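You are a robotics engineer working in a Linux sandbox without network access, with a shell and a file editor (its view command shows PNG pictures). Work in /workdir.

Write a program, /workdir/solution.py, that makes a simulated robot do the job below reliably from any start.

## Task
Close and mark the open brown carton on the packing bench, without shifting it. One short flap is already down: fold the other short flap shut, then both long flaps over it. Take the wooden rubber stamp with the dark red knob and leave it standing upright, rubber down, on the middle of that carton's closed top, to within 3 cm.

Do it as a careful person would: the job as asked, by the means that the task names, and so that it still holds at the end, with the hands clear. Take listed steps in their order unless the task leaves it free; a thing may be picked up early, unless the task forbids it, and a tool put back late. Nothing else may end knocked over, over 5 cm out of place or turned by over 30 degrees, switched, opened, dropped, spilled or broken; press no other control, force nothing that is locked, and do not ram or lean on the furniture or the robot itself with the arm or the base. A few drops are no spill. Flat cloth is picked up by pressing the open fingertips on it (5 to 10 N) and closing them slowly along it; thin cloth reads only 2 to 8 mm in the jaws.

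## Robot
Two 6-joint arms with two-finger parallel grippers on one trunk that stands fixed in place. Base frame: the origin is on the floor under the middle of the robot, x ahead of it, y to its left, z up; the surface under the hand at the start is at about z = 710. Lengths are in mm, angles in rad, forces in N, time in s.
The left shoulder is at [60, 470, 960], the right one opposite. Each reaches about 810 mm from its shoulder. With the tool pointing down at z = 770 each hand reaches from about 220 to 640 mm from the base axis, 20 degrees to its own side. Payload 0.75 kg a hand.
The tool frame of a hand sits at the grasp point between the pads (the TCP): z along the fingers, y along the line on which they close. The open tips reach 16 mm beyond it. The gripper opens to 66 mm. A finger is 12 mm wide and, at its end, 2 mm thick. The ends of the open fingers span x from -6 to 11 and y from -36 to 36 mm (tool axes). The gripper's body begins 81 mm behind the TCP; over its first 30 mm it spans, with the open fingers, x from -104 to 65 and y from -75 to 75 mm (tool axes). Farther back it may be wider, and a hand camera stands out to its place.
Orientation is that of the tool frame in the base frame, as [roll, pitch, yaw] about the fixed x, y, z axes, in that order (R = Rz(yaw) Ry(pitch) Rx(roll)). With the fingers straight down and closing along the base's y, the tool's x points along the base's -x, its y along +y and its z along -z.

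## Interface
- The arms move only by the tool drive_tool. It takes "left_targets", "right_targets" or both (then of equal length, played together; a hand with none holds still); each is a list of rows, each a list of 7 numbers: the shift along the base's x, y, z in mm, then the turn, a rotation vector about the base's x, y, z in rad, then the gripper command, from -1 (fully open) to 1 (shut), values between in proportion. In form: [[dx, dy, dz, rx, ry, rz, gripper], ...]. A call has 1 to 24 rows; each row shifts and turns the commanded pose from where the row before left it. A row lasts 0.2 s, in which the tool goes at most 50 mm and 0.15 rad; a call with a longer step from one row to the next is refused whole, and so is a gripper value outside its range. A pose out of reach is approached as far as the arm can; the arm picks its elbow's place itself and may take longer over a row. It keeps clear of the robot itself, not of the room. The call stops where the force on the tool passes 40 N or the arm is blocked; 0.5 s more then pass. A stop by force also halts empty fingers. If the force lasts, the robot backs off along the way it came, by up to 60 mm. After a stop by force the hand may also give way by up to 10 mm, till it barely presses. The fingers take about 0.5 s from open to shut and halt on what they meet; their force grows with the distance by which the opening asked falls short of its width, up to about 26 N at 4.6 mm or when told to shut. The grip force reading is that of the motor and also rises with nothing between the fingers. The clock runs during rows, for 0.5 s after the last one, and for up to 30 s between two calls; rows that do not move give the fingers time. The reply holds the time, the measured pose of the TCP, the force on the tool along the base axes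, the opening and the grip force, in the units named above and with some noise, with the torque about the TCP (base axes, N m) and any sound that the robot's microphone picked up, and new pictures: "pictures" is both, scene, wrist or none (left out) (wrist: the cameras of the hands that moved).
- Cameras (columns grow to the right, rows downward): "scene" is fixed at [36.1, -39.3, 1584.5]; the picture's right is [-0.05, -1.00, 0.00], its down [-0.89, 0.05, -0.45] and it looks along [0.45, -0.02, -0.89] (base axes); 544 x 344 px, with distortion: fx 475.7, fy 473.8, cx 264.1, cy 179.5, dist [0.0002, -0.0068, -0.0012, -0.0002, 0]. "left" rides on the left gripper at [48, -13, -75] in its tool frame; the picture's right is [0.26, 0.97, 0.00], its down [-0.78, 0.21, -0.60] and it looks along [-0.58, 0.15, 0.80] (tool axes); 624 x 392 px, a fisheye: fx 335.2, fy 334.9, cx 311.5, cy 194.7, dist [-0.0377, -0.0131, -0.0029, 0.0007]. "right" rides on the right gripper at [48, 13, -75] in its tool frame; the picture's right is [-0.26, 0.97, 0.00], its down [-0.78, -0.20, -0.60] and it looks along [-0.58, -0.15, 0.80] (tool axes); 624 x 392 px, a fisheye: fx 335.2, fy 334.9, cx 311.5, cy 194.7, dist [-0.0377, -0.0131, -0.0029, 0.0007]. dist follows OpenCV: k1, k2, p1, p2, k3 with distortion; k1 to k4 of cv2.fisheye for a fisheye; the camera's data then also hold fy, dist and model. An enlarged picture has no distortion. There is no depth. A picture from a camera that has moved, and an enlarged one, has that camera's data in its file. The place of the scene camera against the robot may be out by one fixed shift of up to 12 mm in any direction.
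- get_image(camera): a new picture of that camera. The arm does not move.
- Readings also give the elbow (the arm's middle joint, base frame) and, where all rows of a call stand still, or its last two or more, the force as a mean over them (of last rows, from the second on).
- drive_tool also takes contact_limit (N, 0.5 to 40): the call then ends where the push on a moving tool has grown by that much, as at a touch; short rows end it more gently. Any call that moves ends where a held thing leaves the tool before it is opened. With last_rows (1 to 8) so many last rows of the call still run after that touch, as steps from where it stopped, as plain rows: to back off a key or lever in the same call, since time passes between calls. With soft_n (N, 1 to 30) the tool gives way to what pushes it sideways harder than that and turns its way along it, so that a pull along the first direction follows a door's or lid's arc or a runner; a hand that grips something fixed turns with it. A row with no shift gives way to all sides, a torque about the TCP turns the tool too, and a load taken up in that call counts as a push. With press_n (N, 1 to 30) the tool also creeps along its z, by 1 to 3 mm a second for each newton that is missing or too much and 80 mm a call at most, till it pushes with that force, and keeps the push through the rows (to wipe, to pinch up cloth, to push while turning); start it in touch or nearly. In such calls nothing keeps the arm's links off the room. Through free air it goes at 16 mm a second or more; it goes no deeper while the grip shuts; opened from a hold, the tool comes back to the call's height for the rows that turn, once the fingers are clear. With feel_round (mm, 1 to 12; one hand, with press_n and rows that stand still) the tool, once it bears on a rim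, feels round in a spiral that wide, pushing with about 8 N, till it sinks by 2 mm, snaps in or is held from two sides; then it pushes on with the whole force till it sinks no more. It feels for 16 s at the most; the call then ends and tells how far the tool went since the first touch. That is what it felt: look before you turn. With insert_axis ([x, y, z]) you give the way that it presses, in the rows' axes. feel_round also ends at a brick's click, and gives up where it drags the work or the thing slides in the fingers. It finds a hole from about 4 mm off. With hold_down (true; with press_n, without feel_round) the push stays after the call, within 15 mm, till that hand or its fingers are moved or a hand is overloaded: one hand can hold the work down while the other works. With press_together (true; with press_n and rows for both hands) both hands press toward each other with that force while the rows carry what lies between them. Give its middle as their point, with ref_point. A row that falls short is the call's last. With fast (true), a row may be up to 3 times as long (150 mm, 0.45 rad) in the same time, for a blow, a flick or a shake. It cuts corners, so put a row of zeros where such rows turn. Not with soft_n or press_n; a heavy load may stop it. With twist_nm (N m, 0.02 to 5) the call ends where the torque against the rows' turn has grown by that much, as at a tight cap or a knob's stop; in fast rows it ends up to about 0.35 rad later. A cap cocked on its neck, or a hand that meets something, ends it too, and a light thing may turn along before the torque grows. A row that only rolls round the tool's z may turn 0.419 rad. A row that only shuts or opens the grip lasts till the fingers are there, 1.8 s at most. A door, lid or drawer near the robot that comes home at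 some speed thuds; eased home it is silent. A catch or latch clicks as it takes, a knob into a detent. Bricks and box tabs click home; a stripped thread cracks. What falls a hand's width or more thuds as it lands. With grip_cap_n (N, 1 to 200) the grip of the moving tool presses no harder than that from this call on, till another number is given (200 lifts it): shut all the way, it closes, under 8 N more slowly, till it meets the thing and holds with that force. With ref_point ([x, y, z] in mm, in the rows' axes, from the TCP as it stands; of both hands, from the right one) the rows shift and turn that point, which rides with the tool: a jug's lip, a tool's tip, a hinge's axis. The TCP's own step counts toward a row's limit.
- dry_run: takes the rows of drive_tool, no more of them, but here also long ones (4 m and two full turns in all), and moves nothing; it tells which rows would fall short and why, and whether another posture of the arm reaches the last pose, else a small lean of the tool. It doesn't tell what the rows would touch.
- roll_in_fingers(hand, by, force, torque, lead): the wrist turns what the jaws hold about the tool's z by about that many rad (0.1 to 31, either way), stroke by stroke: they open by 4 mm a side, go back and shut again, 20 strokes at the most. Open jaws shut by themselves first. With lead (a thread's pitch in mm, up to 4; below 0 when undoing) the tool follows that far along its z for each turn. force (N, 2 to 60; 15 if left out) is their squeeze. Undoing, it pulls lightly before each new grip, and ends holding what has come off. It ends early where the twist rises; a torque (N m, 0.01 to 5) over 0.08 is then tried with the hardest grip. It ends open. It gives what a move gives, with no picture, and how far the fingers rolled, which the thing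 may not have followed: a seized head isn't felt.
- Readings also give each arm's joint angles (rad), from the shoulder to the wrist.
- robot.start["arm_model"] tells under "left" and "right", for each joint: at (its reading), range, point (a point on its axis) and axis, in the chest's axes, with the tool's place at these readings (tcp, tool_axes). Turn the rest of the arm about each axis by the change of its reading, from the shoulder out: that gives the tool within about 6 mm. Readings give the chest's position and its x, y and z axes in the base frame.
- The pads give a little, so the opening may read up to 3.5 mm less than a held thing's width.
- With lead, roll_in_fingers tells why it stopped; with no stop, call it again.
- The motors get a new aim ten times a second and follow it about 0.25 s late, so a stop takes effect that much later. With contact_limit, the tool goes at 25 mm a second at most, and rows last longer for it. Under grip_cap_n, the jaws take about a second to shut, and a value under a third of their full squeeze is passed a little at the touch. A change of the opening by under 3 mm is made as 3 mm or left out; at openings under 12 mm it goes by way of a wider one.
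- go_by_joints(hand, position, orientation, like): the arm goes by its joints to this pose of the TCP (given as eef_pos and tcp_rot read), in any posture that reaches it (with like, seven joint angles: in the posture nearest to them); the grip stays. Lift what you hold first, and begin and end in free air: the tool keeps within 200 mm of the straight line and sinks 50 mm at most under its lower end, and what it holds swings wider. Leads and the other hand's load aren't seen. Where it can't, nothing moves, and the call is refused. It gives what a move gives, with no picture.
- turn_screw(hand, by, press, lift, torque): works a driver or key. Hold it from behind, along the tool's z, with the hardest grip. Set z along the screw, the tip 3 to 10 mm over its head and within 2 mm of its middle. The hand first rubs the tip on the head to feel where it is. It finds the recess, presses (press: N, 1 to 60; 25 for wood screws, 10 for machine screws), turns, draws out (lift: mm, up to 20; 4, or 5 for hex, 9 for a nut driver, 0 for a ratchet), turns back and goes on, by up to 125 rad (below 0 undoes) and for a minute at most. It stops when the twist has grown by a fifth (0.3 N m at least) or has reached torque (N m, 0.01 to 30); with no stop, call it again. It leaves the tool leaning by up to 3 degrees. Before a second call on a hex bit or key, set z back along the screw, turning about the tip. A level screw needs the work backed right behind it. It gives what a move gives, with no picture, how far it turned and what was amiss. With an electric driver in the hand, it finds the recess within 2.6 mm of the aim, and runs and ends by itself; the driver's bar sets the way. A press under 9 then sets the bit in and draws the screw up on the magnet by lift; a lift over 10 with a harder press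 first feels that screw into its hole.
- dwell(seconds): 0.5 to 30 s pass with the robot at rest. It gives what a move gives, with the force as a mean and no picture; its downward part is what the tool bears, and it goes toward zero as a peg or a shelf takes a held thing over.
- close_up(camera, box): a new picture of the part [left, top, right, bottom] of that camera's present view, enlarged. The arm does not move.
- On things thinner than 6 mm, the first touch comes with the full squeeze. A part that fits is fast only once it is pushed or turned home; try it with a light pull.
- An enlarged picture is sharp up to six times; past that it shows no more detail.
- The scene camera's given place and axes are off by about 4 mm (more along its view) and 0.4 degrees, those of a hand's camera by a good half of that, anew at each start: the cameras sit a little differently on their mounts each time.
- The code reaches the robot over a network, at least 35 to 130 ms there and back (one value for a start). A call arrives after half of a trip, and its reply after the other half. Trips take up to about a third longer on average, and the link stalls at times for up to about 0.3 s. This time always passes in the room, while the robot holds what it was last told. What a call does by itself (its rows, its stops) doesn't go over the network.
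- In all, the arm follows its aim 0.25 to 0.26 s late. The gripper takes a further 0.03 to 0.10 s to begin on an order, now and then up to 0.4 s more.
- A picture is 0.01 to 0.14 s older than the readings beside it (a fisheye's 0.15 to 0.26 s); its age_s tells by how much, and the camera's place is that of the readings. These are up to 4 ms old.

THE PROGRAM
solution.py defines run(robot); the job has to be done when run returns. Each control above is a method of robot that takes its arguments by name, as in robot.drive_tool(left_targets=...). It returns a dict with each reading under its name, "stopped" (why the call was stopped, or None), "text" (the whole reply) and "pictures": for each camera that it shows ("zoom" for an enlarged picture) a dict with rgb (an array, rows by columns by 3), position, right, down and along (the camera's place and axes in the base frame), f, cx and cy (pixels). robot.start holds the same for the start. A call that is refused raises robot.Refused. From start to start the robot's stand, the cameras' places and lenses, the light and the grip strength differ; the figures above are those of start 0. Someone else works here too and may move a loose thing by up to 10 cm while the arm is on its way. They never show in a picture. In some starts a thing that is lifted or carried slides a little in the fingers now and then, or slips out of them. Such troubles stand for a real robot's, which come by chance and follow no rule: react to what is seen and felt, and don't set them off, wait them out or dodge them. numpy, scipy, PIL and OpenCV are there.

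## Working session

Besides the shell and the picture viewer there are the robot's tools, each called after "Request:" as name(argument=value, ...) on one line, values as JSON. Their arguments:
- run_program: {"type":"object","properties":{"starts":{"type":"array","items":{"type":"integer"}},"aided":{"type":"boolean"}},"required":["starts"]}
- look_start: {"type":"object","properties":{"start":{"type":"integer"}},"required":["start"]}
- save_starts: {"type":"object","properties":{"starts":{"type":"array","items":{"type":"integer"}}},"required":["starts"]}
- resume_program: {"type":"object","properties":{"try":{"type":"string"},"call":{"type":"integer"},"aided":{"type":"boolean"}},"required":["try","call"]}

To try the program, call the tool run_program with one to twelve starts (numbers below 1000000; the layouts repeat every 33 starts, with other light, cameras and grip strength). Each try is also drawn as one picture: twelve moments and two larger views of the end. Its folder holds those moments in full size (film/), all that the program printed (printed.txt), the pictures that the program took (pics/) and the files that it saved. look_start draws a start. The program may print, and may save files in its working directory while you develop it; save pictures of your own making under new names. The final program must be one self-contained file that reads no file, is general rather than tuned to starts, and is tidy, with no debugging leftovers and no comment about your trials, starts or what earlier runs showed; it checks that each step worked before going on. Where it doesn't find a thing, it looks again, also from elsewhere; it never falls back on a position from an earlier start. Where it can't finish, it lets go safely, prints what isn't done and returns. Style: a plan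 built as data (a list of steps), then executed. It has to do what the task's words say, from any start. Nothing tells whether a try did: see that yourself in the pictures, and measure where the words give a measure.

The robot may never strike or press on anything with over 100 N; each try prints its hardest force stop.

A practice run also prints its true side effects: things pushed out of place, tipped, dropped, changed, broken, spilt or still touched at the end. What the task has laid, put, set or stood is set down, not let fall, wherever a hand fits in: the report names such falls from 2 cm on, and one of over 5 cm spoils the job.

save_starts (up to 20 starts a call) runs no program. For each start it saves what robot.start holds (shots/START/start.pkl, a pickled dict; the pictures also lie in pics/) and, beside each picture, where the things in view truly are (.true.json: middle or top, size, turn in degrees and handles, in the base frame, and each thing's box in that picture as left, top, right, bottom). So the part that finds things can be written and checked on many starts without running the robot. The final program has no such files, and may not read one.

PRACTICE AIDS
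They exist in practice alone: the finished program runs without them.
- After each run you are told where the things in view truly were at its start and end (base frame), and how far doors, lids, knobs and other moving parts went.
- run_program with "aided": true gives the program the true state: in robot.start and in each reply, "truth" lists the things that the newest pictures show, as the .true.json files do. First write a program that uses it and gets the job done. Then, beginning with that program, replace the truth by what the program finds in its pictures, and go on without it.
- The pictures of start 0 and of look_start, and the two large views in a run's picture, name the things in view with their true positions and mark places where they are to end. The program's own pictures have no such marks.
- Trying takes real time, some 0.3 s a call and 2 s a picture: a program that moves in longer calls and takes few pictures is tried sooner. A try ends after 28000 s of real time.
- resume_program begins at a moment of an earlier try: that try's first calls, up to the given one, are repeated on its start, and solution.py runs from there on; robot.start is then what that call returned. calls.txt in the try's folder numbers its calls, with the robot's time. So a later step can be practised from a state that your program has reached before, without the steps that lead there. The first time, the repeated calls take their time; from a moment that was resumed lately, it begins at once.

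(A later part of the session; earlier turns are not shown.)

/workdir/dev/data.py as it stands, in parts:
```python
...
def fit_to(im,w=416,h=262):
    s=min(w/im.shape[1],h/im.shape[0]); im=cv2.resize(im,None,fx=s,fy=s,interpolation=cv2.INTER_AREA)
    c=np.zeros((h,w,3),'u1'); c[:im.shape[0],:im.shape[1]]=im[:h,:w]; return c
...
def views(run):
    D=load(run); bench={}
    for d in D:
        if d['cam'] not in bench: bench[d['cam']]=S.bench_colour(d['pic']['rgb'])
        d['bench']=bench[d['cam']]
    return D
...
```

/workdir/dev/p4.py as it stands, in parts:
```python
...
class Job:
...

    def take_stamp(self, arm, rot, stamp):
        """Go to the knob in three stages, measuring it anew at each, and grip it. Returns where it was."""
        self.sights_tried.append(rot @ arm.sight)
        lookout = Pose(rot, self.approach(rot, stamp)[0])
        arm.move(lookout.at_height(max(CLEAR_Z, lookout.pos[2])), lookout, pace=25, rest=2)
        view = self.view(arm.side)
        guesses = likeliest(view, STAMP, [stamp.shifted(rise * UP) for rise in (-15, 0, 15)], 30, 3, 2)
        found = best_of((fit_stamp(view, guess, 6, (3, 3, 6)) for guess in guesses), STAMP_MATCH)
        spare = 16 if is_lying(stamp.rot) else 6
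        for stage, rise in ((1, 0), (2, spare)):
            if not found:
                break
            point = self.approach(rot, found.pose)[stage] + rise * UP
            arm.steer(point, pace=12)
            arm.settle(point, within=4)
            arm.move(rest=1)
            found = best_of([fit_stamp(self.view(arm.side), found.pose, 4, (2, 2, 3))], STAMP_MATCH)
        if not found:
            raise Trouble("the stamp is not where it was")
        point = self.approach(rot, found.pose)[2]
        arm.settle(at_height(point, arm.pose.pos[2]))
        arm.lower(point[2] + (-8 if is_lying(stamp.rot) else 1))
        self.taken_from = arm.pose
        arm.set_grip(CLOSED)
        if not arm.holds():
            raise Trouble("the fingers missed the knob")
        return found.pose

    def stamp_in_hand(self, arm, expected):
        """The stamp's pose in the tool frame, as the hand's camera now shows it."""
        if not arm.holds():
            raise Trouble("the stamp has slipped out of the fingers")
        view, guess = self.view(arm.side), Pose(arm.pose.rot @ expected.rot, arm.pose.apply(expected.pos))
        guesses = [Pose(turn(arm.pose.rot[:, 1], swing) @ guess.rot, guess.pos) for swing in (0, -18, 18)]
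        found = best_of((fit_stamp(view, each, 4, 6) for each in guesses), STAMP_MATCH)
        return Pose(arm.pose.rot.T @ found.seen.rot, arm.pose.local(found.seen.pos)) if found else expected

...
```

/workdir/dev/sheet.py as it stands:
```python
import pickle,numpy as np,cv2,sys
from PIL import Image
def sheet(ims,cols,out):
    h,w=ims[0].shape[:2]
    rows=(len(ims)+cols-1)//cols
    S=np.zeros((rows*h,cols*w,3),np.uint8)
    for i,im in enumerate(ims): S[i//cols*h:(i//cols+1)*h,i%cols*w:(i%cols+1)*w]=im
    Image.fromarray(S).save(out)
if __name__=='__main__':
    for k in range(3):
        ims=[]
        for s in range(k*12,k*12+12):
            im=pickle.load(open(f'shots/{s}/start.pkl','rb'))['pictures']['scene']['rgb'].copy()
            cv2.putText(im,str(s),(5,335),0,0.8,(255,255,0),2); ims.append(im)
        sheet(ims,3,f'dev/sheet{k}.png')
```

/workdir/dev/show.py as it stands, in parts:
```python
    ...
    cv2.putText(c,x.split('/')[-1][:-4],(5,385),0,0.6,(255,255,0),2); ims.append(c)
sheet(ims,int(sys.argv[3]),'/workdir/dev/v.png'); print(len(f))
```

```bash
cd /workdir && cat > dev/rec.sh <<'E'
#!/bin/bash
# rec.sh RUN: the stamp handling in brief
awk '/^choose_grasp/{c++} c>='${2:-2} /workdir/runs/$1/rep.txt | awk '/^#/{last=$0; next} /^(choose_grasp|take_stamp|stamp_in_hand|righted|bring_down)/{ if(last!="" && $0 !~ /^(choose|righted)/) print last; last=""; print}' | sed -E 's/b-?[0-9]+ f-?[0-9]+ l-?[0-9]+ r-?[0-9]+ C[^S]*//; s/R\(yaw/R(/g; s/\.0([],])/\1/g' | cut -c1-160
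E
chmod +x dev/rec.sh; for s in 122 124; do echo == $s; dev/rec.sh 011_start$s | head -22; done; cat > dev/t15.py <<'E'
import os; os.environ['MOD']='final'
from data import *
ims=[]
for a in sys.argv[1:]:
    run,i=a.split(':'); i=int(i)
    D=[d for d in views(run) if d['tag'] in('take_stamp','stamp_in_hand')]
    for d in D[i:i+4]:
        im=fit_to((255*(d['pic']['rgb']/255.)**0.7).astype('u1'),400,252); cv2.putText(im,run[9:]+d['tag'][:6],(5,245),0,0.5,(255,255,0),1); ims.append(im)
sheet(ims,4,'/workdir/dev/v.png')
E
python3 dev/t15.py 011_start122:3 011_start124:3 011_start125:3 011_start121:3
```

```text
== 122
choose_grasp  Pose([ 320.6 -218.6 710. ] z[-99. 11. -11.]) -> right R( 172 tilt 36 lean -3) R( 80 tilt 60 lean 80) R( -100 tilt 180 lean 0)
#170 r 4 t197 [ 313.9 -224. 884.1] F [ 0.1 0.4 -11.1] op 0.0 j [130. -50. 45. -76.]  S[334, -223, 728]/-93/100
take_stamp TROUBLE the fingers missed the knob
choose_grasp  Pose([ 317.4 -224.9 681.9] z[-100. 6. 2.]) -> right R( -2 tilt 17 lean -15) R( -90 tilt 72 lean 90) R( 10 tilt 180 lean 0)
#191 r 1 t228 [ 310. -216.1 818.9] F [0.5 1.7 6.5] op 65.8 j [125. -26. 36. 75.]  S[334, -223, 728]/-93/100
take_stamp TROUBLE the stamp is not where it was
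choose_grasp  Pose([ 317.8 -223. 691.7] z[-100. 9. 1.]) -> right R( 175 tilt 17 lean -9) R( 90 tilt 72 lean 90) R( -10 tilt 180 lean 0)
#229 r 4 t274 [ 297.7 -217.8 871.8] F [ 1.5 6. -6.2] op 0.0 j [ 122. -22. 49. -107.]  S[334, -223, 728]/-93/100
take_stamp TROUBLE the fingers missed the knob
choose_grasp  Pose([ 320.7 -218.7 709.9] z[-99. 11. -12.]) -> right R( 175 tilt 37 lean -10) R( 80 tilt 60 lean 80) R( -110 tilt 180 lean 0)
#266 r 4 t324 [ 305.7 -222.8 894. ] F [ 0.8 -0.8 -10.2] op 0.0 j [127. -48. 52. -80.]  S[334, -223, 728]/-93/100
take_stamp TROUBLE the fingers missed the knob
choose_grasp  Pose([ 317.8 -223.4 689.2] z[-100. 8. 1.]) -> right R( -5 tilt 18 lean -6) R( -90 tilt 72 lean 90) R( -10 tilt 180 lean 0)
#301 r 4 t369 [ 314.3 -227.9 885.3] F [ 2.9 6. -5.7] op 0.0 j [123. -19. 46. 66.]  S[334, -223, 728]/-93/100
take_stamp TROUBLE the fingers missed the knob
== 124
choose_grasp  Pose([ 421. -140.1 725.7] z[-25. -97. 6.]) -> right R( 76 tilt 18 lean 75) R( -170 tilt 68 lean 10) R( -170 tilt 180 lean 0)
#151 r 4 t186 [ 402.6 -126.9 732.9] F [-1.7 -2.6 1.8] op 26.9 j [ 98. 21. 29. -52.]  S[417, -104, 724]/168/89
take_stamp  right R( 76 tilt 18 lean 75) Pose([ 421. -140.1 725.7] z[-25. -97. 6.]) -> Pose([ 403.1 -126.4 715.1] z[-12. -99. 9.])
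#154 r 22 t195 [426.5 55.8 955.5] F [0.5 4.7 3.9] op 26.9 j [ 67. -77. 57. -80.]  S[448, 28, 908]/-80/9
stamp_in_hand  right Pose([ 4.6 -0.5 17.2] z[ 92. -11. -37.]) -> Pose([-0.3 -3.3 20.5] z[ 93. -15. -32.])
righted right R( -170 tilt 68 lean 10) Pose([-0.3 -3.3 20.5] z[ 93. -15. -32.]) [426.3 56. 937. ] -> R( -170 tilt 68 lean 10)
#164 r 1 t205 [410.3 49.4 930. ] F [ -4. -11. 6.1] op 26.9 j [ 73. -82. 57. -72.]  S[432, 19, 884]/-80/10
bring_down right Pose([408.2 49.5 906.8] z[ 91. 16. -37.]) -> False
#179 r 1 t228 [ 402. -126.8 732.4] F [-2.6 -2.5 3.9] op 26.9 j [ 97. 19. 31. -52.]  S[416, -104, 724]/167/89
bring_down right Pose([ 402.8 -126. 733. ] z[ 6. 29. -96.]) -> True
choose_grasp  Pose([ 423.2 -138.2 721.1] z[-23. -97. 6.]) -> right R( -106 tilt 35 lean 80) R( 30 tilt 52 lean 30) R( -60 tilt 180 lean 0)
#204 r 4 t262 [ 386. -104.7 724.1] F [-1.9 -1.1 4.2] op 25.4 j [108. 84. 22. 65.]  S[420, -75, 726]/161/89
take_stamp  right R( -106 tilt 35 lean 80) Pose([ 423.2 -138.2 721.1] z[-23. -97. 6.]) -> Pose([ 384.6 -101.5 710.8] z[-16. -98. 7.])
choose_grasp  Pose([ 328.3 -132. 726. ] z[-92. -35. -20.]) -> right R( -157 tilt 38 lean 15) R( 90 tilt 64 lean 90) R( -30 tilt 180 lean 0)
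#241 r 4 t309 [ 322.4 -194.1 1104.2] F [ 0.9 3.1 -4.1] op 0.0 j [103. -5. 61. 161.]  S[340, -114, 728]/107/99
take_stamp TROUBLE the fingers missed the knob
choose_grasp  Pose([ 328.3 -132. 726.1] z[-92. -35. -20.]) -> right R( 22 tilt 26 lean 11) R( -170 tilt 76 lean 10) R( -110 tilt 180 lean 0)
#307 r 4 t379 [ 351.9 -83.2 1138.5] F [-1.4 -1. -6.2] op 0.0 j [74. -6. 70. 88.]  S[340, -114, 728]/107/99
take_stamp TROUBLE the fingers missed the knob
choose_grasp  Pose([ 328.4 -132. 725.6] z[-92. -35. -20.]) -> right R( -153 tilt 36 lean -1) R( 100 tilt 68 lean 100) R( -30 tilt 180 lean 0)
#348 r 4 t427 [ 341.9 -197.5 1227.9] F [-2.6 -3.7 -9.7] op 0.0 j [ 70. -12. 87. 158.]  S[340, -114, 728]/107/99
take_stamp TROUBLE the fingers missed the knob
```

View /workdir/dev/v.png

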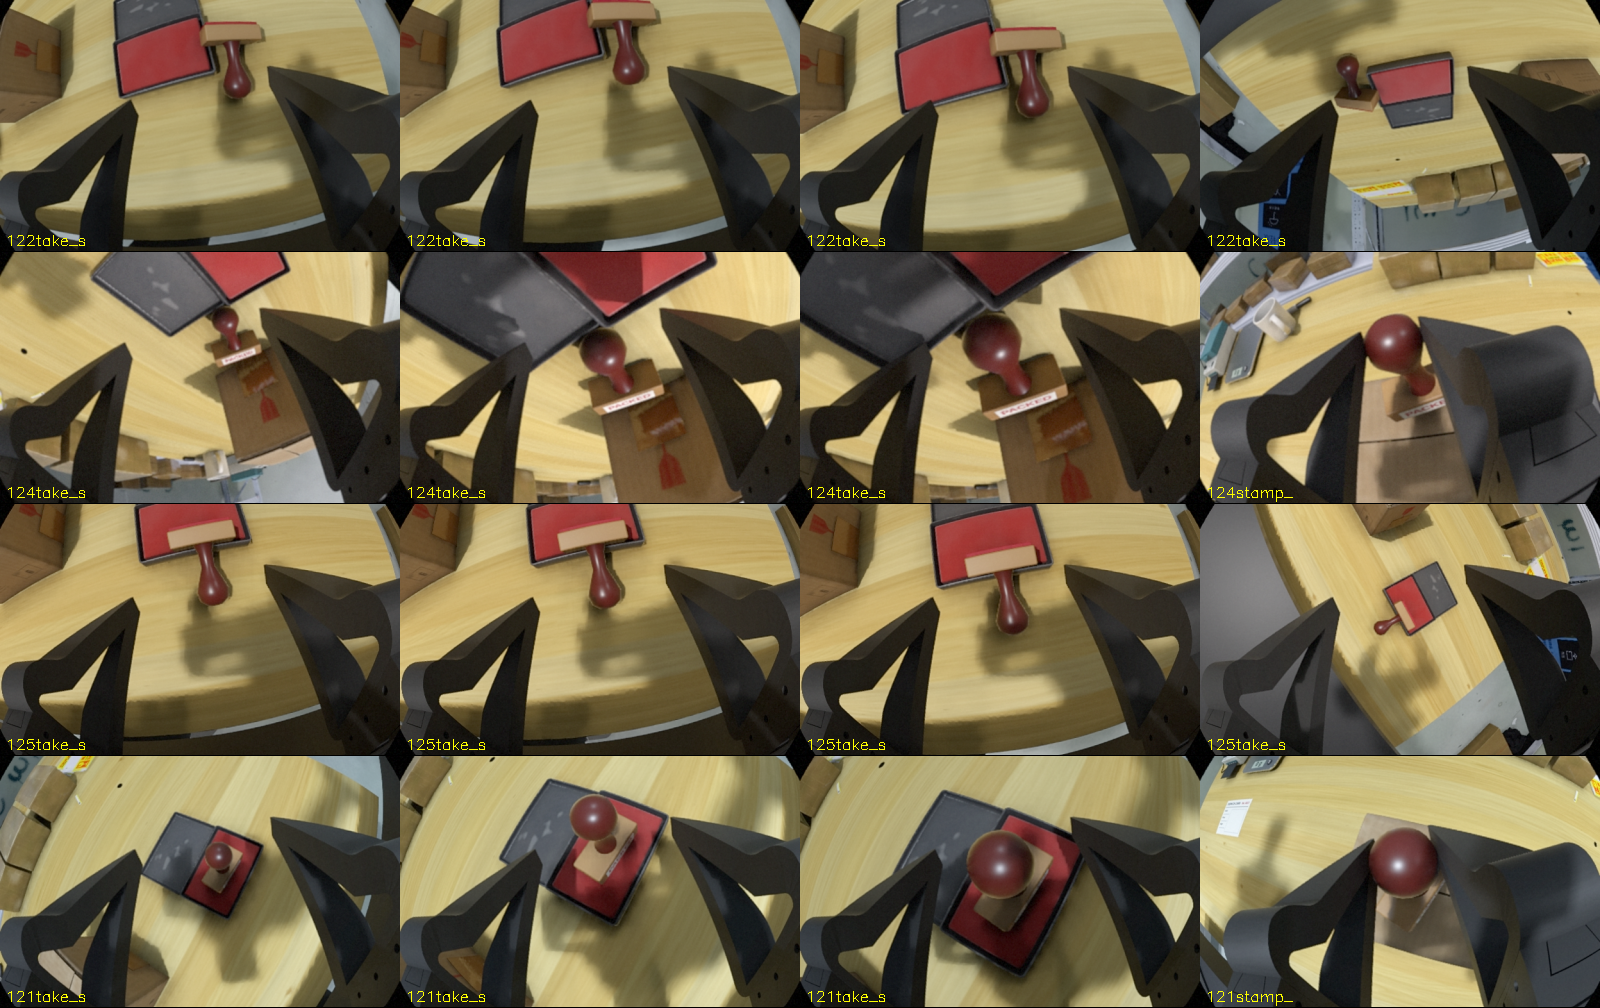

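```bash
cd /workdir && awk '/^choose_grasp/{c++} c==2' runs/011_start122/rep.txt | grep "^#\|^fit_stamp" | head -14 | sed -E 's/b-?[0-9]+ f-?[0-9]+ l-?[0-9]+ r-?[0-9]+ C[^S]*//' | cut -c1-130; ls runs/011_start122; sed -n '148,156p' runs/011_start122/calls.txt | cut -c1-300; grep -c "" runs/011_start122/calls.txt;  grep -rn "dry_run" dev/*.py | head -5
```

```text
#147 r 24 t176 [ 291.4 -231.4 984.7] F [0.6 0.1 6.7] op 65.8 j [122. -39. 65. -77.]  S[334.0, -223.0, 728.0]/-93/100
#148 r 10 t178 [ 294.2 -219.3 845.2] F [-2.1 2.6 6.1] op 65.8 j [134. -59. 41. -60.]  S[334.0, -223.0, 728.0]/-93/100
fit_stamp -> Fit([ 314.4 -243.6 723.7] yaw -11 tilt 101 s0.98 m0.55 sh1.00)
fit_stamp -> Fit([ 314.6 -242.3 722.6] yaw -9 tilt 101 s0.98 m0.55 sh1.00)
#150 r 8 t180 [ 293.2 -223.2 822.4] F [-1.1 3.2 6.5] op 65.8 j [135. -65. 39. -53.]  S[334.0, -223.0, 728.0]/-93/100
#151 r 3 t181 [ 293.2 -223.4 822.2] F [-0.5 2.1 5.7] op 65.8 j [135. -65. 39. -53.]  S[334.0, -223.0, 728.0]/-93/100
#152 r 2 t182 [ 293.1 -223.5 822.1] F [-0.1 1.9 6.9] op 65.8 j [135. -65. 39. -53.]  S[334.0, -223.0, 728.0]/-93/100
#153 r 1 t182 [ 289.2 -222.4 821. ] F [2. 1.1 3. ] op 65.8 j [136. -65. 39. -52.]  S[334.0, -223.0, 728.0]/-93/100
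#154 r 1 t183 [ 287.2 -223.2 820.2] F [2.9 1.6 1.5] op 65.8 j [136. -65. 39. -52.]  S[334.0, -223.0, 728.0]/-93/100
#155 r 1 t184 [ 287.1 -223.4 820.1] F [2.6 1.5 2.8] op 65.8 j [136. -65. 39. -52.]  S[334.0, -223.0, 728.0]/-93/100
fit_stamp -> Fit([ 316.8 -248.3 724.8] yaw 1 tilt 100 s0.96 m0.56 sh0.91)
#157 r 3 t185 [ 287. -223.6 820. ] F [2.8 1.1 1.8] op 65.8 j [136. -65. 39. -52.]  S[334.0, -223.0, 728.0]/-93/100
#158 r 4 t186 [ 308.9 -226.8 819.7] F [-6.1 -8.1 4.9] op 65.8 j [134. -66. 37. -55.]  S[334.0, -223.0, 728.0]/-93/100
#159 r 1 t187 [ 312.2 -226.9 819.5] F [-6.9 -7.1 6.4] op 65.8 j [134. -66. 37. -55.]  S[334.0, -223.0, 728.0]/-93/100
calls.txt
film
film.png
log.pkl
pics
printed.txt
rep.txt
solution.py
148 178.5 s drive_tool
149 178.6 s get_image
150 180.0 s drive_tool
151 180.7 s drive_tool
152 181.5 s drive_tool
153 182.2 s drive_tool
154 183.0 s drive_tool
155 183.7 s drive_tool
156 183.8 s get_image
309
```

```bash
cd /workdir && grep -n "sight_carton" runs/011_start125/rep.txt | tail -22 | cut -c1-110; awk '/^choose_grasp/{c++} c==2' runs/011_start125/rep.txt | grep "^#" | tail -32 | head -22| sed -E 's/b-?[0-9]+ f-?[0-9]+ l-?[0-9]+ r-?[0-9]+ C[^S]*//' | cut -c1-110
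```

```text
263:sight_carton  scene -> Fit([421. 58.5 708.2] yaw 0 tilt 0 s0.69 m0.73 sh1.00)
266:sight_carton  scene -> Fit([421. 58.4 708.3] yaw 0 tilt 0 s0.69 m0.73 sh1.00)
269:sight_carton  left -> Fit([426.6 52.2 705.5] yaw 0 tilt 0 s0.69 m0.80 sh0.97)
289:sight_carton  scene -> Fit([420.2 58.5 706.3] yaw 0 tilt 0 s0.67 m0.68 sh1.00)
294:sight_carton  right -> None
297:sight_carton  scene -> Fit([420.4 58.7 704.7] yaw 0 tilt 0 s0.67 m0.68 sh1.00)
300:sight_carton  scene -> Fit([420.3 58.8 705.5] yaw 0 tilt 0 s0.67 m0.67 sh1.00)
303:sight_carton  left -> Fit([426. 51.6 705.3] yaw 0 tilt 0 s0.69 m0.80 sh0.97)
323:sight_carton  scene -> Fit([420.1 58.5 706.3] yaw 0 tilt 0 s0.67 m0.68 sh1.00)
331:sight_carton  right -> None
334:sight_carton  scene -> Fit([420.2 58.7 706. ] yaw 0 tilt 0 s0.67 m0.67 sh1.00)
337:sight_carton  scene -> Fit([420.3 58.8 705.3] yaw 0 tilt 0 s0.66 m0.67 sh1.00)
340:sight_carton  left -> Fit([425.4 50.7 705.4] yaw -0 tilt 0 s0.69 m0.80 sh0.97)
360:sight_carton  scene -> Fit([420.7 58.2 709.4] yaw 0 tilt 0 s0.70 m0.72 sh1.00)
368:sight_carton  right -> None
371:sight_carton  scene -> Fit([420.7 58.2 709.8] yaw 0 tilt 0 s0.68 m0.71 sh1.00)
374:sight_carton  scene -> Fit([420.1 58.3 706.6] yaw -0 tilt 0 s0.67 m0.67 sh1.00)
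377:sight_carton  left -> Fit([425.1 51.2 705.1] yaw -0 tilt 0 s0.69 m0.80 sh0.97)
397:sight_carton  scene -> Fit([420.7 58.2 709.6] yaw 0 tilt 0 s0.71 m0.73 sh1.00)
408:sight_carton  right -> Fit([441.8 29.1 707.2] yaw -7 tilt 0 s0.79 m0.81 sh0.69)
450:sight_carton  scene -> Fit([420.2 58. 708.9] yaw -0 tilt 0 s0.67 m0.69 sh1.00)
458:sight_carton  right -> Fit([442.6 30.7 707.6] yaw -7 tilt 0 s0.79 m0.82 sh0.71)
#137 r 24 t175 [ 259.6 -220. 986. ] F [-0.2 0.4 7. ] op 66.0 j [121. -38. 70. -72.]  S[310.0, -206.0, 731.0]/-
#138 r 12 t177 [ 260.1 -196.8 822.1] F [0.3 2.8 6.2] op 66.0 j [133. -60. 42. -58.]  S[310.0, -206.0, 731.0]/-
#140 r 6 t178 [ 260.1 -197. 821.7] F [-0.5 2. 6.2] op 66.0 j [133. -60. 42. -58.]  S[310.0, -206.0, 731.0]/-90
#141 r 1 t179 [ 260. -202.6 818.9] F [-1.3 7.8 1.1] op 66.0 j [134. -61. 42. -57.]  S[310.0, -206.0, 731.0]/-9
#142 r 1 t180 [ 261. -203.3 818.5] F [-2. 7.2 0.4] op 66.0 j [134. -61. 41. -57.]  S[310.0, -206.0, 731.0]/-90
#143 r 1 t181 [ 261.7 -203.5 818.4] F [-2.2 3.9 1.8] op 66.0 j [134. -61. 41. -57.]  S[310.0, -206.0, 731.0]/-
#144 r 1 t182 [ 261.9 -203.6 818.4] F [-1.7 1.4 1.6] op 66.0 j [134. -61. 41. -57.]  S[310.0, -206.0, 731.0]/-
#145 r 1 t182 [ 261.9 -203.6 818.4] F [-2.6 1.8 1.2] op 66.0 j [134. -61. 41. -57.]  S[310.0, -206.0, 731.0]/-
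#147 r 3 t184 [ 262.1 -203.8 818.4] F [-4.4 0.6 2.1] op 66.0 j [134. -61. 41. -57.]  S[310.0, -206.0, 731.0]/-
#148 r 4 t185 [ 282. -204.1 820. ] F [-5.9 -7.2 6.1] op 66.0 j [133. -62. 40. -60.]  S[310.0, -206.0, 731.0]/-
#149 r 1 t186 [ 284.2 -201.8 819.7] F [-5. -8.2 3.9] op 66.0 j [132. -62. 40. -60.]  S[310.0, -206.0, 731.0]/-
#150 r 1 t187 [ 284.9 -201.8 819.8] F [-4.4 -8.1 3.1] op 66.0 j [132. -62. 40. -60.]  S[310.0, -206.0, 731.0]/
#151 r 1 t187 [ 285. -201.6 819.9] F [-5. -7.3 3.2] op 66.0 j [132. -62. 40. -60.]  S[310.0, -206.0, 731.0]/-9
#152 r 1 t188 [ 285.1 -201.4 819.9] F [-3.8 -7.2 3.7] op 66.0 j [132. -62. 40. -60.]  S[310.0, -206.0, 731.0]/
#154 r 1 t189 [ 285.2 -201.1 819.7] F [-4.8 -6. 4.5] op 66.0 j [132. -62. 40. -60.]  S[310.0, -206.0, 731.0]/-
#155 r 1 t190 [ 283.8 -202. 819.4] F [-0.9 -4.8 -4.7] op 66.0 j [132. -61. 40. -62.]  S[310.0, -206.0, 731.0]/
#156 r 4 t192 [ 284.2 -201.7 819.8] F [-1.1 -2.8 -3.3] op 0.0 j [132. -61. 40. -62.]  S[310.0, -206.0, 731.0]/
#157 r 17 t196 [ 229.6 -192.8 998.8] F [ 2.3 0.6 -8.4] op 0.0 j [116. -36. 74. -93.]  S[310.0, -206.0, 731.0]/
#158 r 4 t197 [ 229.6 -190. 1065.3] F [ 2.9 0.9 -7.6] op 0.0 j [ 106. -35. 85. -100.]  S[310.0, -206.0, 731.0]
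#159 r 24 t200 [ 228.7 -256.5 1096.2] F [ 1.2 10.2 7.4] op 66.0 j [ 117. -22. 74. -175.]  S[310.0, -206.0, 731
#160 r 2 t200 [ 228. -256.6 1095.5] F [4.6 8.4 7.7] op 66.0 j [ 117. -22. 74. -175.]  S[310.0, -206.0, 731.0]/
#163 r 13 t202 [ 228.4 -240.2 1093.5] F [-1.5 -7.9 -5.1] op 66.0 j [ 117. -23. 71. -175.]  S[310.0, -206.0, 73
```

```bash
cd /workdir && cat > solution.py <<'E'
import numpy as np
def run(robot):
    s=robot.start
    print(list(s.keys())); print(s['right_eef_pos'],s['right_tcp_rot'],s['right_joint angles'])
    for rows in ([[20,0,-250,0,0,0,-1]],[[0,0,-100,0,0,0,-1]],[[0,0,0,0,0,1.5,-1]],[[0,0,0,0,0,-2.5,-1],[0,0,-50,0,0,0,-1]]):
        r=robot.dry_run(right_targets=rows); print('DRY',{k:v for k,v in r.items() if k!='pictures'})
    r=robot.drive_tool(right_targets=[[1,0,-25,0,0,0,-1]]*10,pictures='none'); print(r['stopped'],r['text'][:900], list(r.keys()))
    r=robot.drive_tool(right_targets=[[0,0,25,0,0,0,-1]]*6,pictures='none'); print(r['right_eef_pos'])
    r=robot.go_by_joints(hand='right',position=[250,-400,1030],orientation=[3.1416,0,3.1416],like=[0.691, 0.065, 0.0, 1.431, 0.003, 1.658, 0.689]); print(r['text'][:900])
    r=robot.drive_tool(right_targets=[[0,0,0,0,0,0,-1]]*2,pictures='none'); print(r['right_eef_pos'],r['right_tcp_rot'])
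E
```

```text
(no output)
```

Request:
resume_program(try="011_start122", call=147)

```text
start 122: the program ran to its end; ended at 183 s after 8 calls; force stops 0; side effects: stamp tipped; stamp was dropped, not set down; picture: runs/012_start122/film.png
truly, at the start (base frame, mm): packing carton right flap middle [420.0, 16.0, 866.0], turned to 5.0 degrees (shut -90.0, open 60.0); packing carton back flap middle [479.0, 100.0, 870.0], turned to 4.0 degrees (shut -90.0, open 60.0); packing carton front flap middle [360.0, 100.0, 870.0], turned to 6.0 degrees (shut -90.0, open 60.0); rubber stamp middle [364.0, -148.0, 761.0], turned -90.0 degrees; packing carton middle [420.0, 100.0, 773.0], turned -90.0 degrees; packing carton left flap middle [420.0, 153.0, 837.0], turned to -90.0 degrees (shut -90.0, open 60.0); ink pad middle [400.0, -148.0, 718.0], turned -90.0 degrees; jar candle middle [420.0, 100.0, 761.0], turned -90.0 degrees
truly, at the end (base frame, mm): packing carton right flap middle [420.0, 47.0, 837.0], turned to -90.0 degrees (shut -90.0, open 60.0); packing carton back flap middle [449.0, 100.0, 842.0], turned to -90.0 degrees (shut -90.0, open 60.0); packing carton front flap middle [391.0, 100.0, 842.0], turned to -90.0 degrees (shut -90.0, open 60.0); rubber stamp middle [334.0, -223.0, 728.0], turned -93.0 degrees; packing carton middle [420.0, 100.0, 773.0], turned -90.0 degrees; packing carton left flap middle [420.0, 154.0, 837.0], turned to -90.0 degrees (shut -90.0, open 60.0); ink pad middle [400.0, -148.0, 718.0], turned -90.0 degrees; jar candle middle [420.0, 100.0, 761.0], turned -90.0 degrees
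truly, parts that move: packing carton right flap turns from -90 (shut) to 60 (open) degrees: 5 at the start, -90 to 5 on the way, -90 at the end; packing carton back flap turns from -90 (shut) to 60 (open) degrees: 4 at the start, -90 to 4.1 on the way, -90 at the end; packing carton front flap turns from -90 (shut) to 60 (open) degrees: 6 at the start, -90 to 6 on the way, -90 at the end; packing carton left flap turns from -90 (shut) to 60 (open) degrees: -90 at the start, -90 to -90 on the way, -90 at the end; sheet end turns from -120 (shut) to 120 (open) degrees: 0 at the start, 0 to 0 on the way, 0 at the end
joint 6 at its end (1 is at the shoulder); short by 2.0 mm and 0.454 rad; another posture of the arm reaches the last pose)', 'right hand would fall short': 'row 1 (row 1: joint 6 at its end (1 is at the shoulder); short by 2.0 mm and 0.454 rad; another posture of the arm reaches the last pose)'}
DRY {'stopped': None, 'text': 'every row is in reach', 'every row is in reach': ''}
None time: 178.1
left_eef_pos: [250.4, 380.7, 1033.0]
left_tcp_rot: [-3.135, -0.003, 3.136]
left_ft_force: [2.1, -0.7, 0.0]
left_moment: [-0.02, -0.02, 0.02]
left_opening: 66.0
left_grip_force: 0.0
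left_joint angles: [0.433, -0.49, 0.0, 2.128, 0.007, 1.504, 0.426]
left_elbow: [-21.1, 506.8, 1253.0]
right_eef_pos: [297.4, -231.0, 821.7]
right_tcp_rot: [-3.058, -0.616, -0.37]
right_ft_force: [-1.0, 2.2, 6.5]
right_moment: [-0.34, -0.11, -0.29]
right_opening: 65.8
right_grip_force: 0.0
right_joint angles: [1.133, 0.246, 0.0, 2.325, -1.038, 0.723, -0.808]
right_elbow: [114.8, -352.1, 1237.1]
right hand out of reach, approached as far as the arm can: row 7 (row 7: the arm would meet the robot's body; short by 11.0 mm and 0.0 rad)
right joints allow a turn about the tool's z of: [3.84, -2.269]
chest position: [0.2, -0.1, 960.0]
chest axes: [[1.0, 0.0, 0.0], [0.0, 1.0, 0.0], [0.0, 0.0, 1.0]] ['stopped', 'text', 'time', 'left_eef_pos', 'left_tcp_rot', 'left_ft_force', 'left_moment', 'left_opening', 'left_grip_force', 'left_joint angles', 'left_elbow', 'right_eef_pos', 'right_tcp_rot', 'right_ft_force', 'right_moment', 'right_opening', 'right_grip_force', 'right_joint angles', 'right_elbow', 'right hand out of reach, approached as far as the arm can', "right joints allow a turn about the tool's z of", 'chest position', 'chest axes', 'pictures']
[295.8, -231.7, 956.9]
time: 181.8
left_eef_pos: [250.4, 380.7, 1033.1]
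left_tcp_rot: [-3.135, -0.002, 3.136]
left_ft_force: [2.6, -0.4, -0.1]
left_moment: [-0.01, -0.04, -0.05]
left_opening: 66.0
left_grip_force: 0.0
left_joint angles: [0.431, -0.492, 0.0, 2.128, 0.007, 1.504, 0.426]
left_elbow: [-21.1, 506.8, 1253.0]
right_eef_pos: [252.3, -399.2, 1026.2]
right_tcp_rot: [-3.136, -0.014, -3.133]
right_ft_force: [10.3, 5.6, 1.9]
right_moment: [0.1, -0.45, 0.02]
right_opening: 65.8
right_grip_force: 0.0
right_joint angles: [0.354, -0.497, 0.0, 2.155, 0.0, 1.499, 0.344]
right_elbow: [-25.1, -502.0, 1252.1]
chest position: [0.2, -0.1, 960.0]
chest axes: [[1.0, 0.0, 0.0], [0.0, 1.0, 0.0], [0.0, 0.0, 1.0]]
[252.0, -399.3, 1026.1] [-3.136, -0.016, -3.134]
```

```bash
cd /workdir && awk '/^choose_grasp/{c++} c==2||c==3' runs/011_start124/rep.txt | awk '/^choose_grasp/{f=1} /^take_stamp/{f=0} f' | grep "^#\|^fit_stamp" | sed -E 's/b-?[0-9]+ f-?[0-9]+ l-?[0-9]+ r-?[0-9]+ C[^S]*//; s/\.0([],])/\1/g' | cut -c1-120 | head -48
```

```text
#138 r 20 t174 [ 400.5 -213.7 821.6] F [4. 2.7 5.7] op 65.9 j [112. 21. 36. -61.]  S[416, -107, 724]/166/88
fit_stamp -> Fit([ 394.8 -140.3 704.5] yaw -47 tilt 88 s1.05 m0.55 sh1.00)
fit_stamp -> Fit([ 394.1 -142.8 704.4] yaw -66 tilt 87 s1.05 m0.55 sh1.00)
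#140 r 8 t177 [ 386.9 -158.1 743.6] F [-8.3 -7.3 6.1] op 65.9 j [107. 23. 27. -57.]  S[416, -107, 724]/166/88
#141 r 1 t177 [ 392.8 -152.9 747.7] F [-9.3 -8.2 4.5] op 65.9 j [105. 23. 28. -56.]  S[416, -107, 724]/166/88
#142 r 1 t178 [ 393. -152.7 747.7] F [-10.4 -8.6 4.3] op 65.9 j [105. 23. 28. -56.]  S[416, -107, 724]/166/88
fit_stamp -> Fit([ 400.5 -126.1 712.7] yaw -71 tilt 86 s0.99 m0.46 sh1.00)
#144 r 3 t180 [ 399.5 -129.8 734.2] F [-10. -9.1 4.5] op 65.9 j [100. 21. 29. -53.]  S[416, -107, 724]/166/88
#145 r 1 t180 [ 399.7 -129.5 734. ] F [-9.9 -9.3 3.8] op 65.9 j [100. 21. 29. -53.]  S[416, -107, 724]/166/88
fit_stamp -> Fit([ 403.1 -126.4 715.1] yaw -57 tilt 85 s1.05 m0.49 sh1.00)
#147 r 1 t181 [ 401.1 -127.8 734.2] F [-10.9 -10.5 4.2] op 65.9 j [ 99. 21. 29. -53.]  S[416, -107, 724]/166/88
#148 r 1 t182 [ 401.7 -127.3 732.8] F [-10.9 -8.6 9. ] op 65.5 j [ 99. 21. 29. -53.]  S[416, -107, 724]/166/88
#149 r 1 t183 [ 402.8 -126.1 733.1] F [-9.6 -8.6 10.7] op 65.5 j [ 98. 21. 29. -53.]  S[416, -107, 724]/166/89
#150 r 1 t184 [ 402.8 -126. 733. ] F [-4.1 -3.3 2.6] op 65.5 j [ 98. 21. 29. -53.]  S[416, -106, 724]/166/89
#151 r 4 t186 [ 402.6 -126.9 732.9] F [-1.7 -2.6 1.8] op 26.9 j [ 98. 21. 29. -52.]  S[417, -104, 724]/168/89
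#192 r 23 t251 [ 421.7 -162.5 841.6] F [4. 0.6 5.3] op 65.9 j [110. 52. 34. 92.]  S[416, -104, 724]/167/89
fit_stamp -> Fit([ 389.6 -125. 696.2] yaw -8 tilt 86 s0.78 m0.46 sh1.00)
fit_stamp -> Fit([ 389.5 -123.9 695.5] yaw -8 tilt 86 s0.79 m0.46 sh1.00)
#194 r 10 t254 [ 386.8 -148.8 733.4] F [3.9 0.4 4.1] op 65.9 j [115. 87. 24. 57.]  S[416, -104, 724]/167/89
#195 r 1 t254 [ 386.5 -148.8 732.9] F [3.3 0.7 4.2] op 65.9 j [115. 88. 24. 57.]  S[416, -104, 724]/167/89
fit_stamp -> Fit([ 385.9 -110.2 704.8] yaw -8 tilt 86 s1.06 m0.58 sh0.46)
#197 r 3 t256 [ 382.2 -117.9 726.8] F [-7.5 -8.8 9.4] op 65.9 j [111. 87. 22. 61.]  S[416, -98, 724]/164/89
#198 r 1 t257 [ 384.7 -114.1 725.6] F [-7.8 -9.1 9.8] op 65.9 j [110. 86. 22. 63.]  S[415, -95, 724]/162/89
#199 r 1 t258 [ 384.8 -113.9 725.5] F [-7.9 -8.1 9.7] op 65.9 j [110. 86. 22. 63.]  S[415, -95, 724]/162/89
fit_stamp -> Fit([ 384.6 -101.5 710.8] yaw -9 tilt 86 s0.91 m0.54 sh0.66)
#201 r 2 t259 [ 384.6 -104.8 724.4] F [-7. -9.1 9.2] op 65.9 j [108. 85. 22. 65.]  S[413, -88, 724]/157/89
#202 r 1 t260 [ 384.9 -104.3 723.9] F [-6.7 -8.2 12. ] op 65.5 j [108. 86. 22. 64.]  S[413, -87, 724]/157/89
#203 r 1 t260 [ 385. -104.4 723.8] F [-2.6 -3.2 4.2] op 65.9 j [108. 84. 22. 65.]  S[413, -87, 724]/157/89
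#204 r 4 t262 [ 386. -104.7 724.1] F [-1.9 -1.1 4.2] op 25.4 j [108. 84. 22. 65.]  S[420, -75, 726]/161/89
```

```bash
cd /workdir/dev; ls; cat build.sh; cat p1.py
```

```text
build.sh
cal.py
cal2.py
cols.pkl
data.py
final.py
harness.py
inhand.py
inject_drop.py
lib0.py
lib1.py
lib2.py
p1.py
p2.py
p3.py
p3_old.py
p4.py
p4_old.py
rec.sh
see.py
sheet.py
sheet0.png
sheet1.png
sheet2.png
show.py
summ.py
t1.py
t10.py
t11.py
t12.py
t13.py
t14.py
t15.py
t2.py
t3.py
t4.py
t5.py
t6.py
t7.py
t8.py
t9.py
v.png
#!/bin/bash
# build.sh [extra files]: solution.py = parts + extras
cd /workdir/dev; cat p1.py p2.py p3.py p4.py > final.py; cat final.py "$@" > ../solution.py; python3 -c "import sys; sys.path.insert(0,'/workdir'); import solution"; rm -rf /workdir/__pycache__
"""Close the open carton on the bench and stand the rubber stamp on the middle of its top.

Carton and stamp are found by fitting the outlines of simple shapes to the pictures. Lengths are in mm, forces in N,
angles in degrees.
"""
from collections import Counter, namedtuple
from itertools import product

import cv2
import numpy as np
from scipy.spatial.transform import Rotation

UP = np.array([0.0, 0.0, 1.0])
BENCH_Z = 710.0
BENCH_RGB = np.array([200.0, 175.0, 95.0])
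WORK_AREA = ((120.0, 720.0), (-660.0, 660.0))
NONE, CARD, WOOD, KNOB = range(4)

# The carton in its own frame: origin under its middle, y along its length. A flap stands at 0 and is shut at -90;
# leeway is how far off its middle it may be pushed.
CARTON_HALF = np.array([58.5, 84.0, 63.5])
CARTON_TOP = 134.0
CARD_HALF = 1.5
Flap = namedtuple("Flap", "hinge outward length width leeway")
FLAPS = {
    "short a": Flap(np.array([0.0, -82.0, 128.0]), np.array([0.0, -1.0, 0.0]), 57.0, 104.0, 0.0),
    "short b": Flap(np.array([0.0, 82.0, 128.0]), np.array([0.0, 1.0, 0.0]), 57.0, 104.0, 0.0),
    "long a": Flap(np.array([-57.0, 0.0, 133.0]), np.array([-1.0, 0.0, 0.0]), 57.0, 161.0, 20.0),
    "long b": Flap(np.array([57.0, 0.0, 133.0]), np.array([1.0, 0.0, 0.0]), 57.0, 161.0, 20.0),
}
SHORT_FLAPS, LONG_FLAPS = ("short a", "short b"), ("long a", "long b")
STANDING, SHUT = 5.0, -90.0
FLAP_ANGLES = (SHUT, -70.0, -55.0, -40.0, -25.0, -10.0, STANDING, 20.0, 40.0, 60.0)

# The stamp in its own frame: origin in the middle of the knob, z up the handle. HANDLE: (depth, radius).
KNOB_HEIGHT, KNOB_RADIUS = 61.0, 14.0
BLOCK_HALF, BLOCK_DEPTH = np.array([12.5, 27.5, 8.5]), 49.5
HANDLE = [(0, 14.0), (4, 12.3), (8, 10.8), (12, 9.3), (16, 7.7), (20, 6.4), (24, 6.0), (28, 6.1), (32, 6.3), (36, 6.6), (41, 8.4)]

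# The robot. FINGER: cross-sections along the tool's z as (z, x from, x to, y from, y to), y counted from the pad.
# Beyond LONGEST_SPAN from shoulder to wrist the arm is so straight that its friction reads as a collision.
UPPER_ARM, FOREARM, HAND_LENGTH, FINGERTIP, LONGEST_SPAN = 306.0, 300.0, 200.0, 16.0, 575.0
FINGER = [(17, -6, 7, 0, 3), (-15, -17, 18, 0, 15), (-45, -28, 30, 2, 27), (-72, -22, 22, 4, 27)]
FINGERS_DOWN = np.diag([-1.0, 1.0, -1.0])
OPEN, CLOSED, WIDEST = -1.0, 1.0, 66.0
HAND_SLANT = 3.5
PARK = {"left": np.array([250.0, 380.0, 1030.0]), "right": np.array([250.0, -400.0, 1030.0])}
CLEAR_Z, CARRY_Z = BENCH_Z + 250.0, BENCH_Z + CARTON_TOP + KNOB_HEIGHT + 32.0

CARTON_MATCH, STAMP_MATCH = 0.5, 0.36
CENTRED, UPRIGHT = 20.0, 20.0
TRIES, ROUNDS = 6, 30


class Trouble(Exception):
    """A step did not go as planned."""


# ---------------------------------------------------------------- shapes

def unit(v):
    return v / np.linalg.norm(v, axis=-1, keepdims=True)


def dot(a, b):
    return (a * b).sum(-1)


def turn(axis, degrees):
    return Rotation.from_rotvec(np.radians(degrees) * unit(np.asarray(axis, float))).as_matrix()


def angle_between(a, b):
    return np.degrees(np.arccos(np.clip(dot(unit(a), unit(b)), -1, 1)))


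def bearing(v):
    return np.degrees(np.arctan2(v[1], v[0]))


def at_height(point, height):
    return np.array([point[0], point[1], height])


def ramp(x, low, high):
    return np.clip((x - low) / (high - low), 0, 1)


class Pose(namedtuple("Pose", "rot pos")):
    def apply(self, points):
        return points @ self.rot.T + self.pos

    def local(self, points):
        return (points - self.pos) @ self.rot

    def shifted(self, shift):
        return Pose(self.rot, self.pos + shift)

    def at_height(self, height):
        return Pose(self.rot, at_height(self.pos, height))


class Box(namedtuple("Box", "pose half colour")):
    def hit(self, origin, rays):
        """Distance along each ray to the box (inf: missed), and the axis of the face that it meets."""
        start, step = self.pose.local(origin), rays @ self.pose.rot + 1e-12
        near = (-np.sign(step) * self.half - start) / step
        far = (np.sign(step) * self.half - start) / step
        entry = near.max(1)
        return np.where((entry < far.min(1)) & (entry > 0), entry, np.inf), near.argmax(1)

    def outline(self, origin, spacing):
        """Points on the edges, with the edges' directions."""
        points, tangents = [], []
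        for axis, first, second in product(range(3), (1.0, -1.0), (1.0, -1.0)):
            count = int(2 * self.half[axis] / spacing)
            edge = np.tile(np.insert([first, second], axis, 0), (count, 1))
            edge[:, axis] = (np.arange(count) + 0.5) / max(count, 1) * 2 - 1
            points.append(self.pose.apply(edge * self.half))
            tangents.append(np.tile(self.pose.rot[:, axis], (count, 1)))
        return np.vstack(points), np.vstack(tangents)

    def distance(self, points):
        outside = np.abs(self.pose.local(points)) - self.half
        return np.linalg.norm(np.maximum(outside, 0), axis=-1) + np.minimum(outside.max(-1), 0)


class Ball(namedtuple("Ball", "centre radius colour")):
    def hit(self, origin, rays):
        offset = self.centre - origin
        along = rays @ offset
        gap = self.radius ** 2 - offset @ offset + along ** 2
        return np.where(gap > 0, along - np.sqrt(np.abs(gap)), np.inf), np.zeros(len(rays), int)

    def outline(self, origin, spacing):
        distance = np.linalg.norm(self.centre - origin)
        sight = (self.centre - origin) / distance
        side = unit(np.cross(sight, np.eye(3)[np.abs(sight).argmin()]))
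        angles = np.linspace(0, 2 * np.pi, int(2 * np.pi * self.radius / spacing), endpoint=False)[:, None]
        radial = np.cos(angles) * side + np.sin(angles) * np.cross(sight, side)
        sine = min(self.radius / distance, 0.99)
        return self.centre + self.radius * (radial * np.sqrt(1 - sine ** 2) - sight * sine), np.cross(sight, radial)


STAMP = [Box(Pose(np.eye(3), -BLOCK_DEPTH * UP), BLOCK_HALF, WOOD)] + [Ball(-depth * UP, r, KNOB) for depth, r in HANDLE]

# How the stamp can rest (standing, on its broad side, on one end): its turn, the knob's height, the distinct yaws.
STAMP_RESTS = [
    (np.eye(3), KNOB_HEIGHT, range(0, 180, 20)),
    (turn([0, 1, 0], 88), KNOB_RADIUS, range(0, 360, 15)),
    (turn([1, 0, 0], 108), KNOB_RADIUS, range(0, 360, 15)),
]


def is_lying(rot):
    return angle_between(rot[:, 2], UP) > 30


def resting_height(rot):
    """How high the stamp's knob is over what the stamp rests on at that turn."""
    return max(KNOB_RADIUS, KNOB_HEIGHT * rot[2, 2] + np.abs(rot[2, :2]) @ BLOCK_HALF[:2])


def flap_direction(flap, degrees):
    return np.sin(np.radians(degrees)) * flap.outward + np.cos(np.radians(degrees)) * UP


def carton_shape(angles):
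    """The body, and each flap that is named at its angle."""
    shape = [Box(Pose(np.eye(3), CARTON_HALF[2] * UP), CARTON_HALF, CARD)]
    for name, angle in angles.items():
        flap = FLAPS[name]
        along, direction = np.cross(UP, flap.outward), flap_direction(flap, angle)
        axes = np.column_stack([along, direction, np.cross(along, direction)])
        half = np.array([flap.width / 2, flap.length / 2, CARD_HALF])
        shape.append(Box(Pose(axes, flap.hinge + direction * flap.length / 2), half, CARD))
    return shape


def first_hit(shape, origin, rays):
    """For each ray: the distance to the shape, a label for the surface met (-1: none), and its colour."""
    distances, faces = map(np.array, zip(*[part.hit(origin, rays) for part in shape]))
    nearest, each = distances.argmin(0), np.arange(len(rays))
    distance = distances[nearest, each]
    colour = np.where(np.isfinite(distance), np.array([part.colour for part in shape])[nearest], NONE)
    label = np.where(colour == NONE, -1, np.where(colour == KNOB, -2, 3 * nearest + faces[nearest, each]))
    return distance, label, colour


def finger_sections(opening, side, count=14):
    """Corner points of one finger's cross-sections in the tool frame, from the tip to the root."""
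    table = np.array(FINGER, float)
    depths = np.linspace(table[0, 0], table[-1, 0], count)
    rows = np.column_stack([np.interp(-depths, -table[:, 0], column) for column in table.T])
    return np.array([[[x, side * (opening / 2 + y), z] for x in (x0, x1) for y in (y0, y1)] for z, x0, x1, y0, y1 in rows])
```

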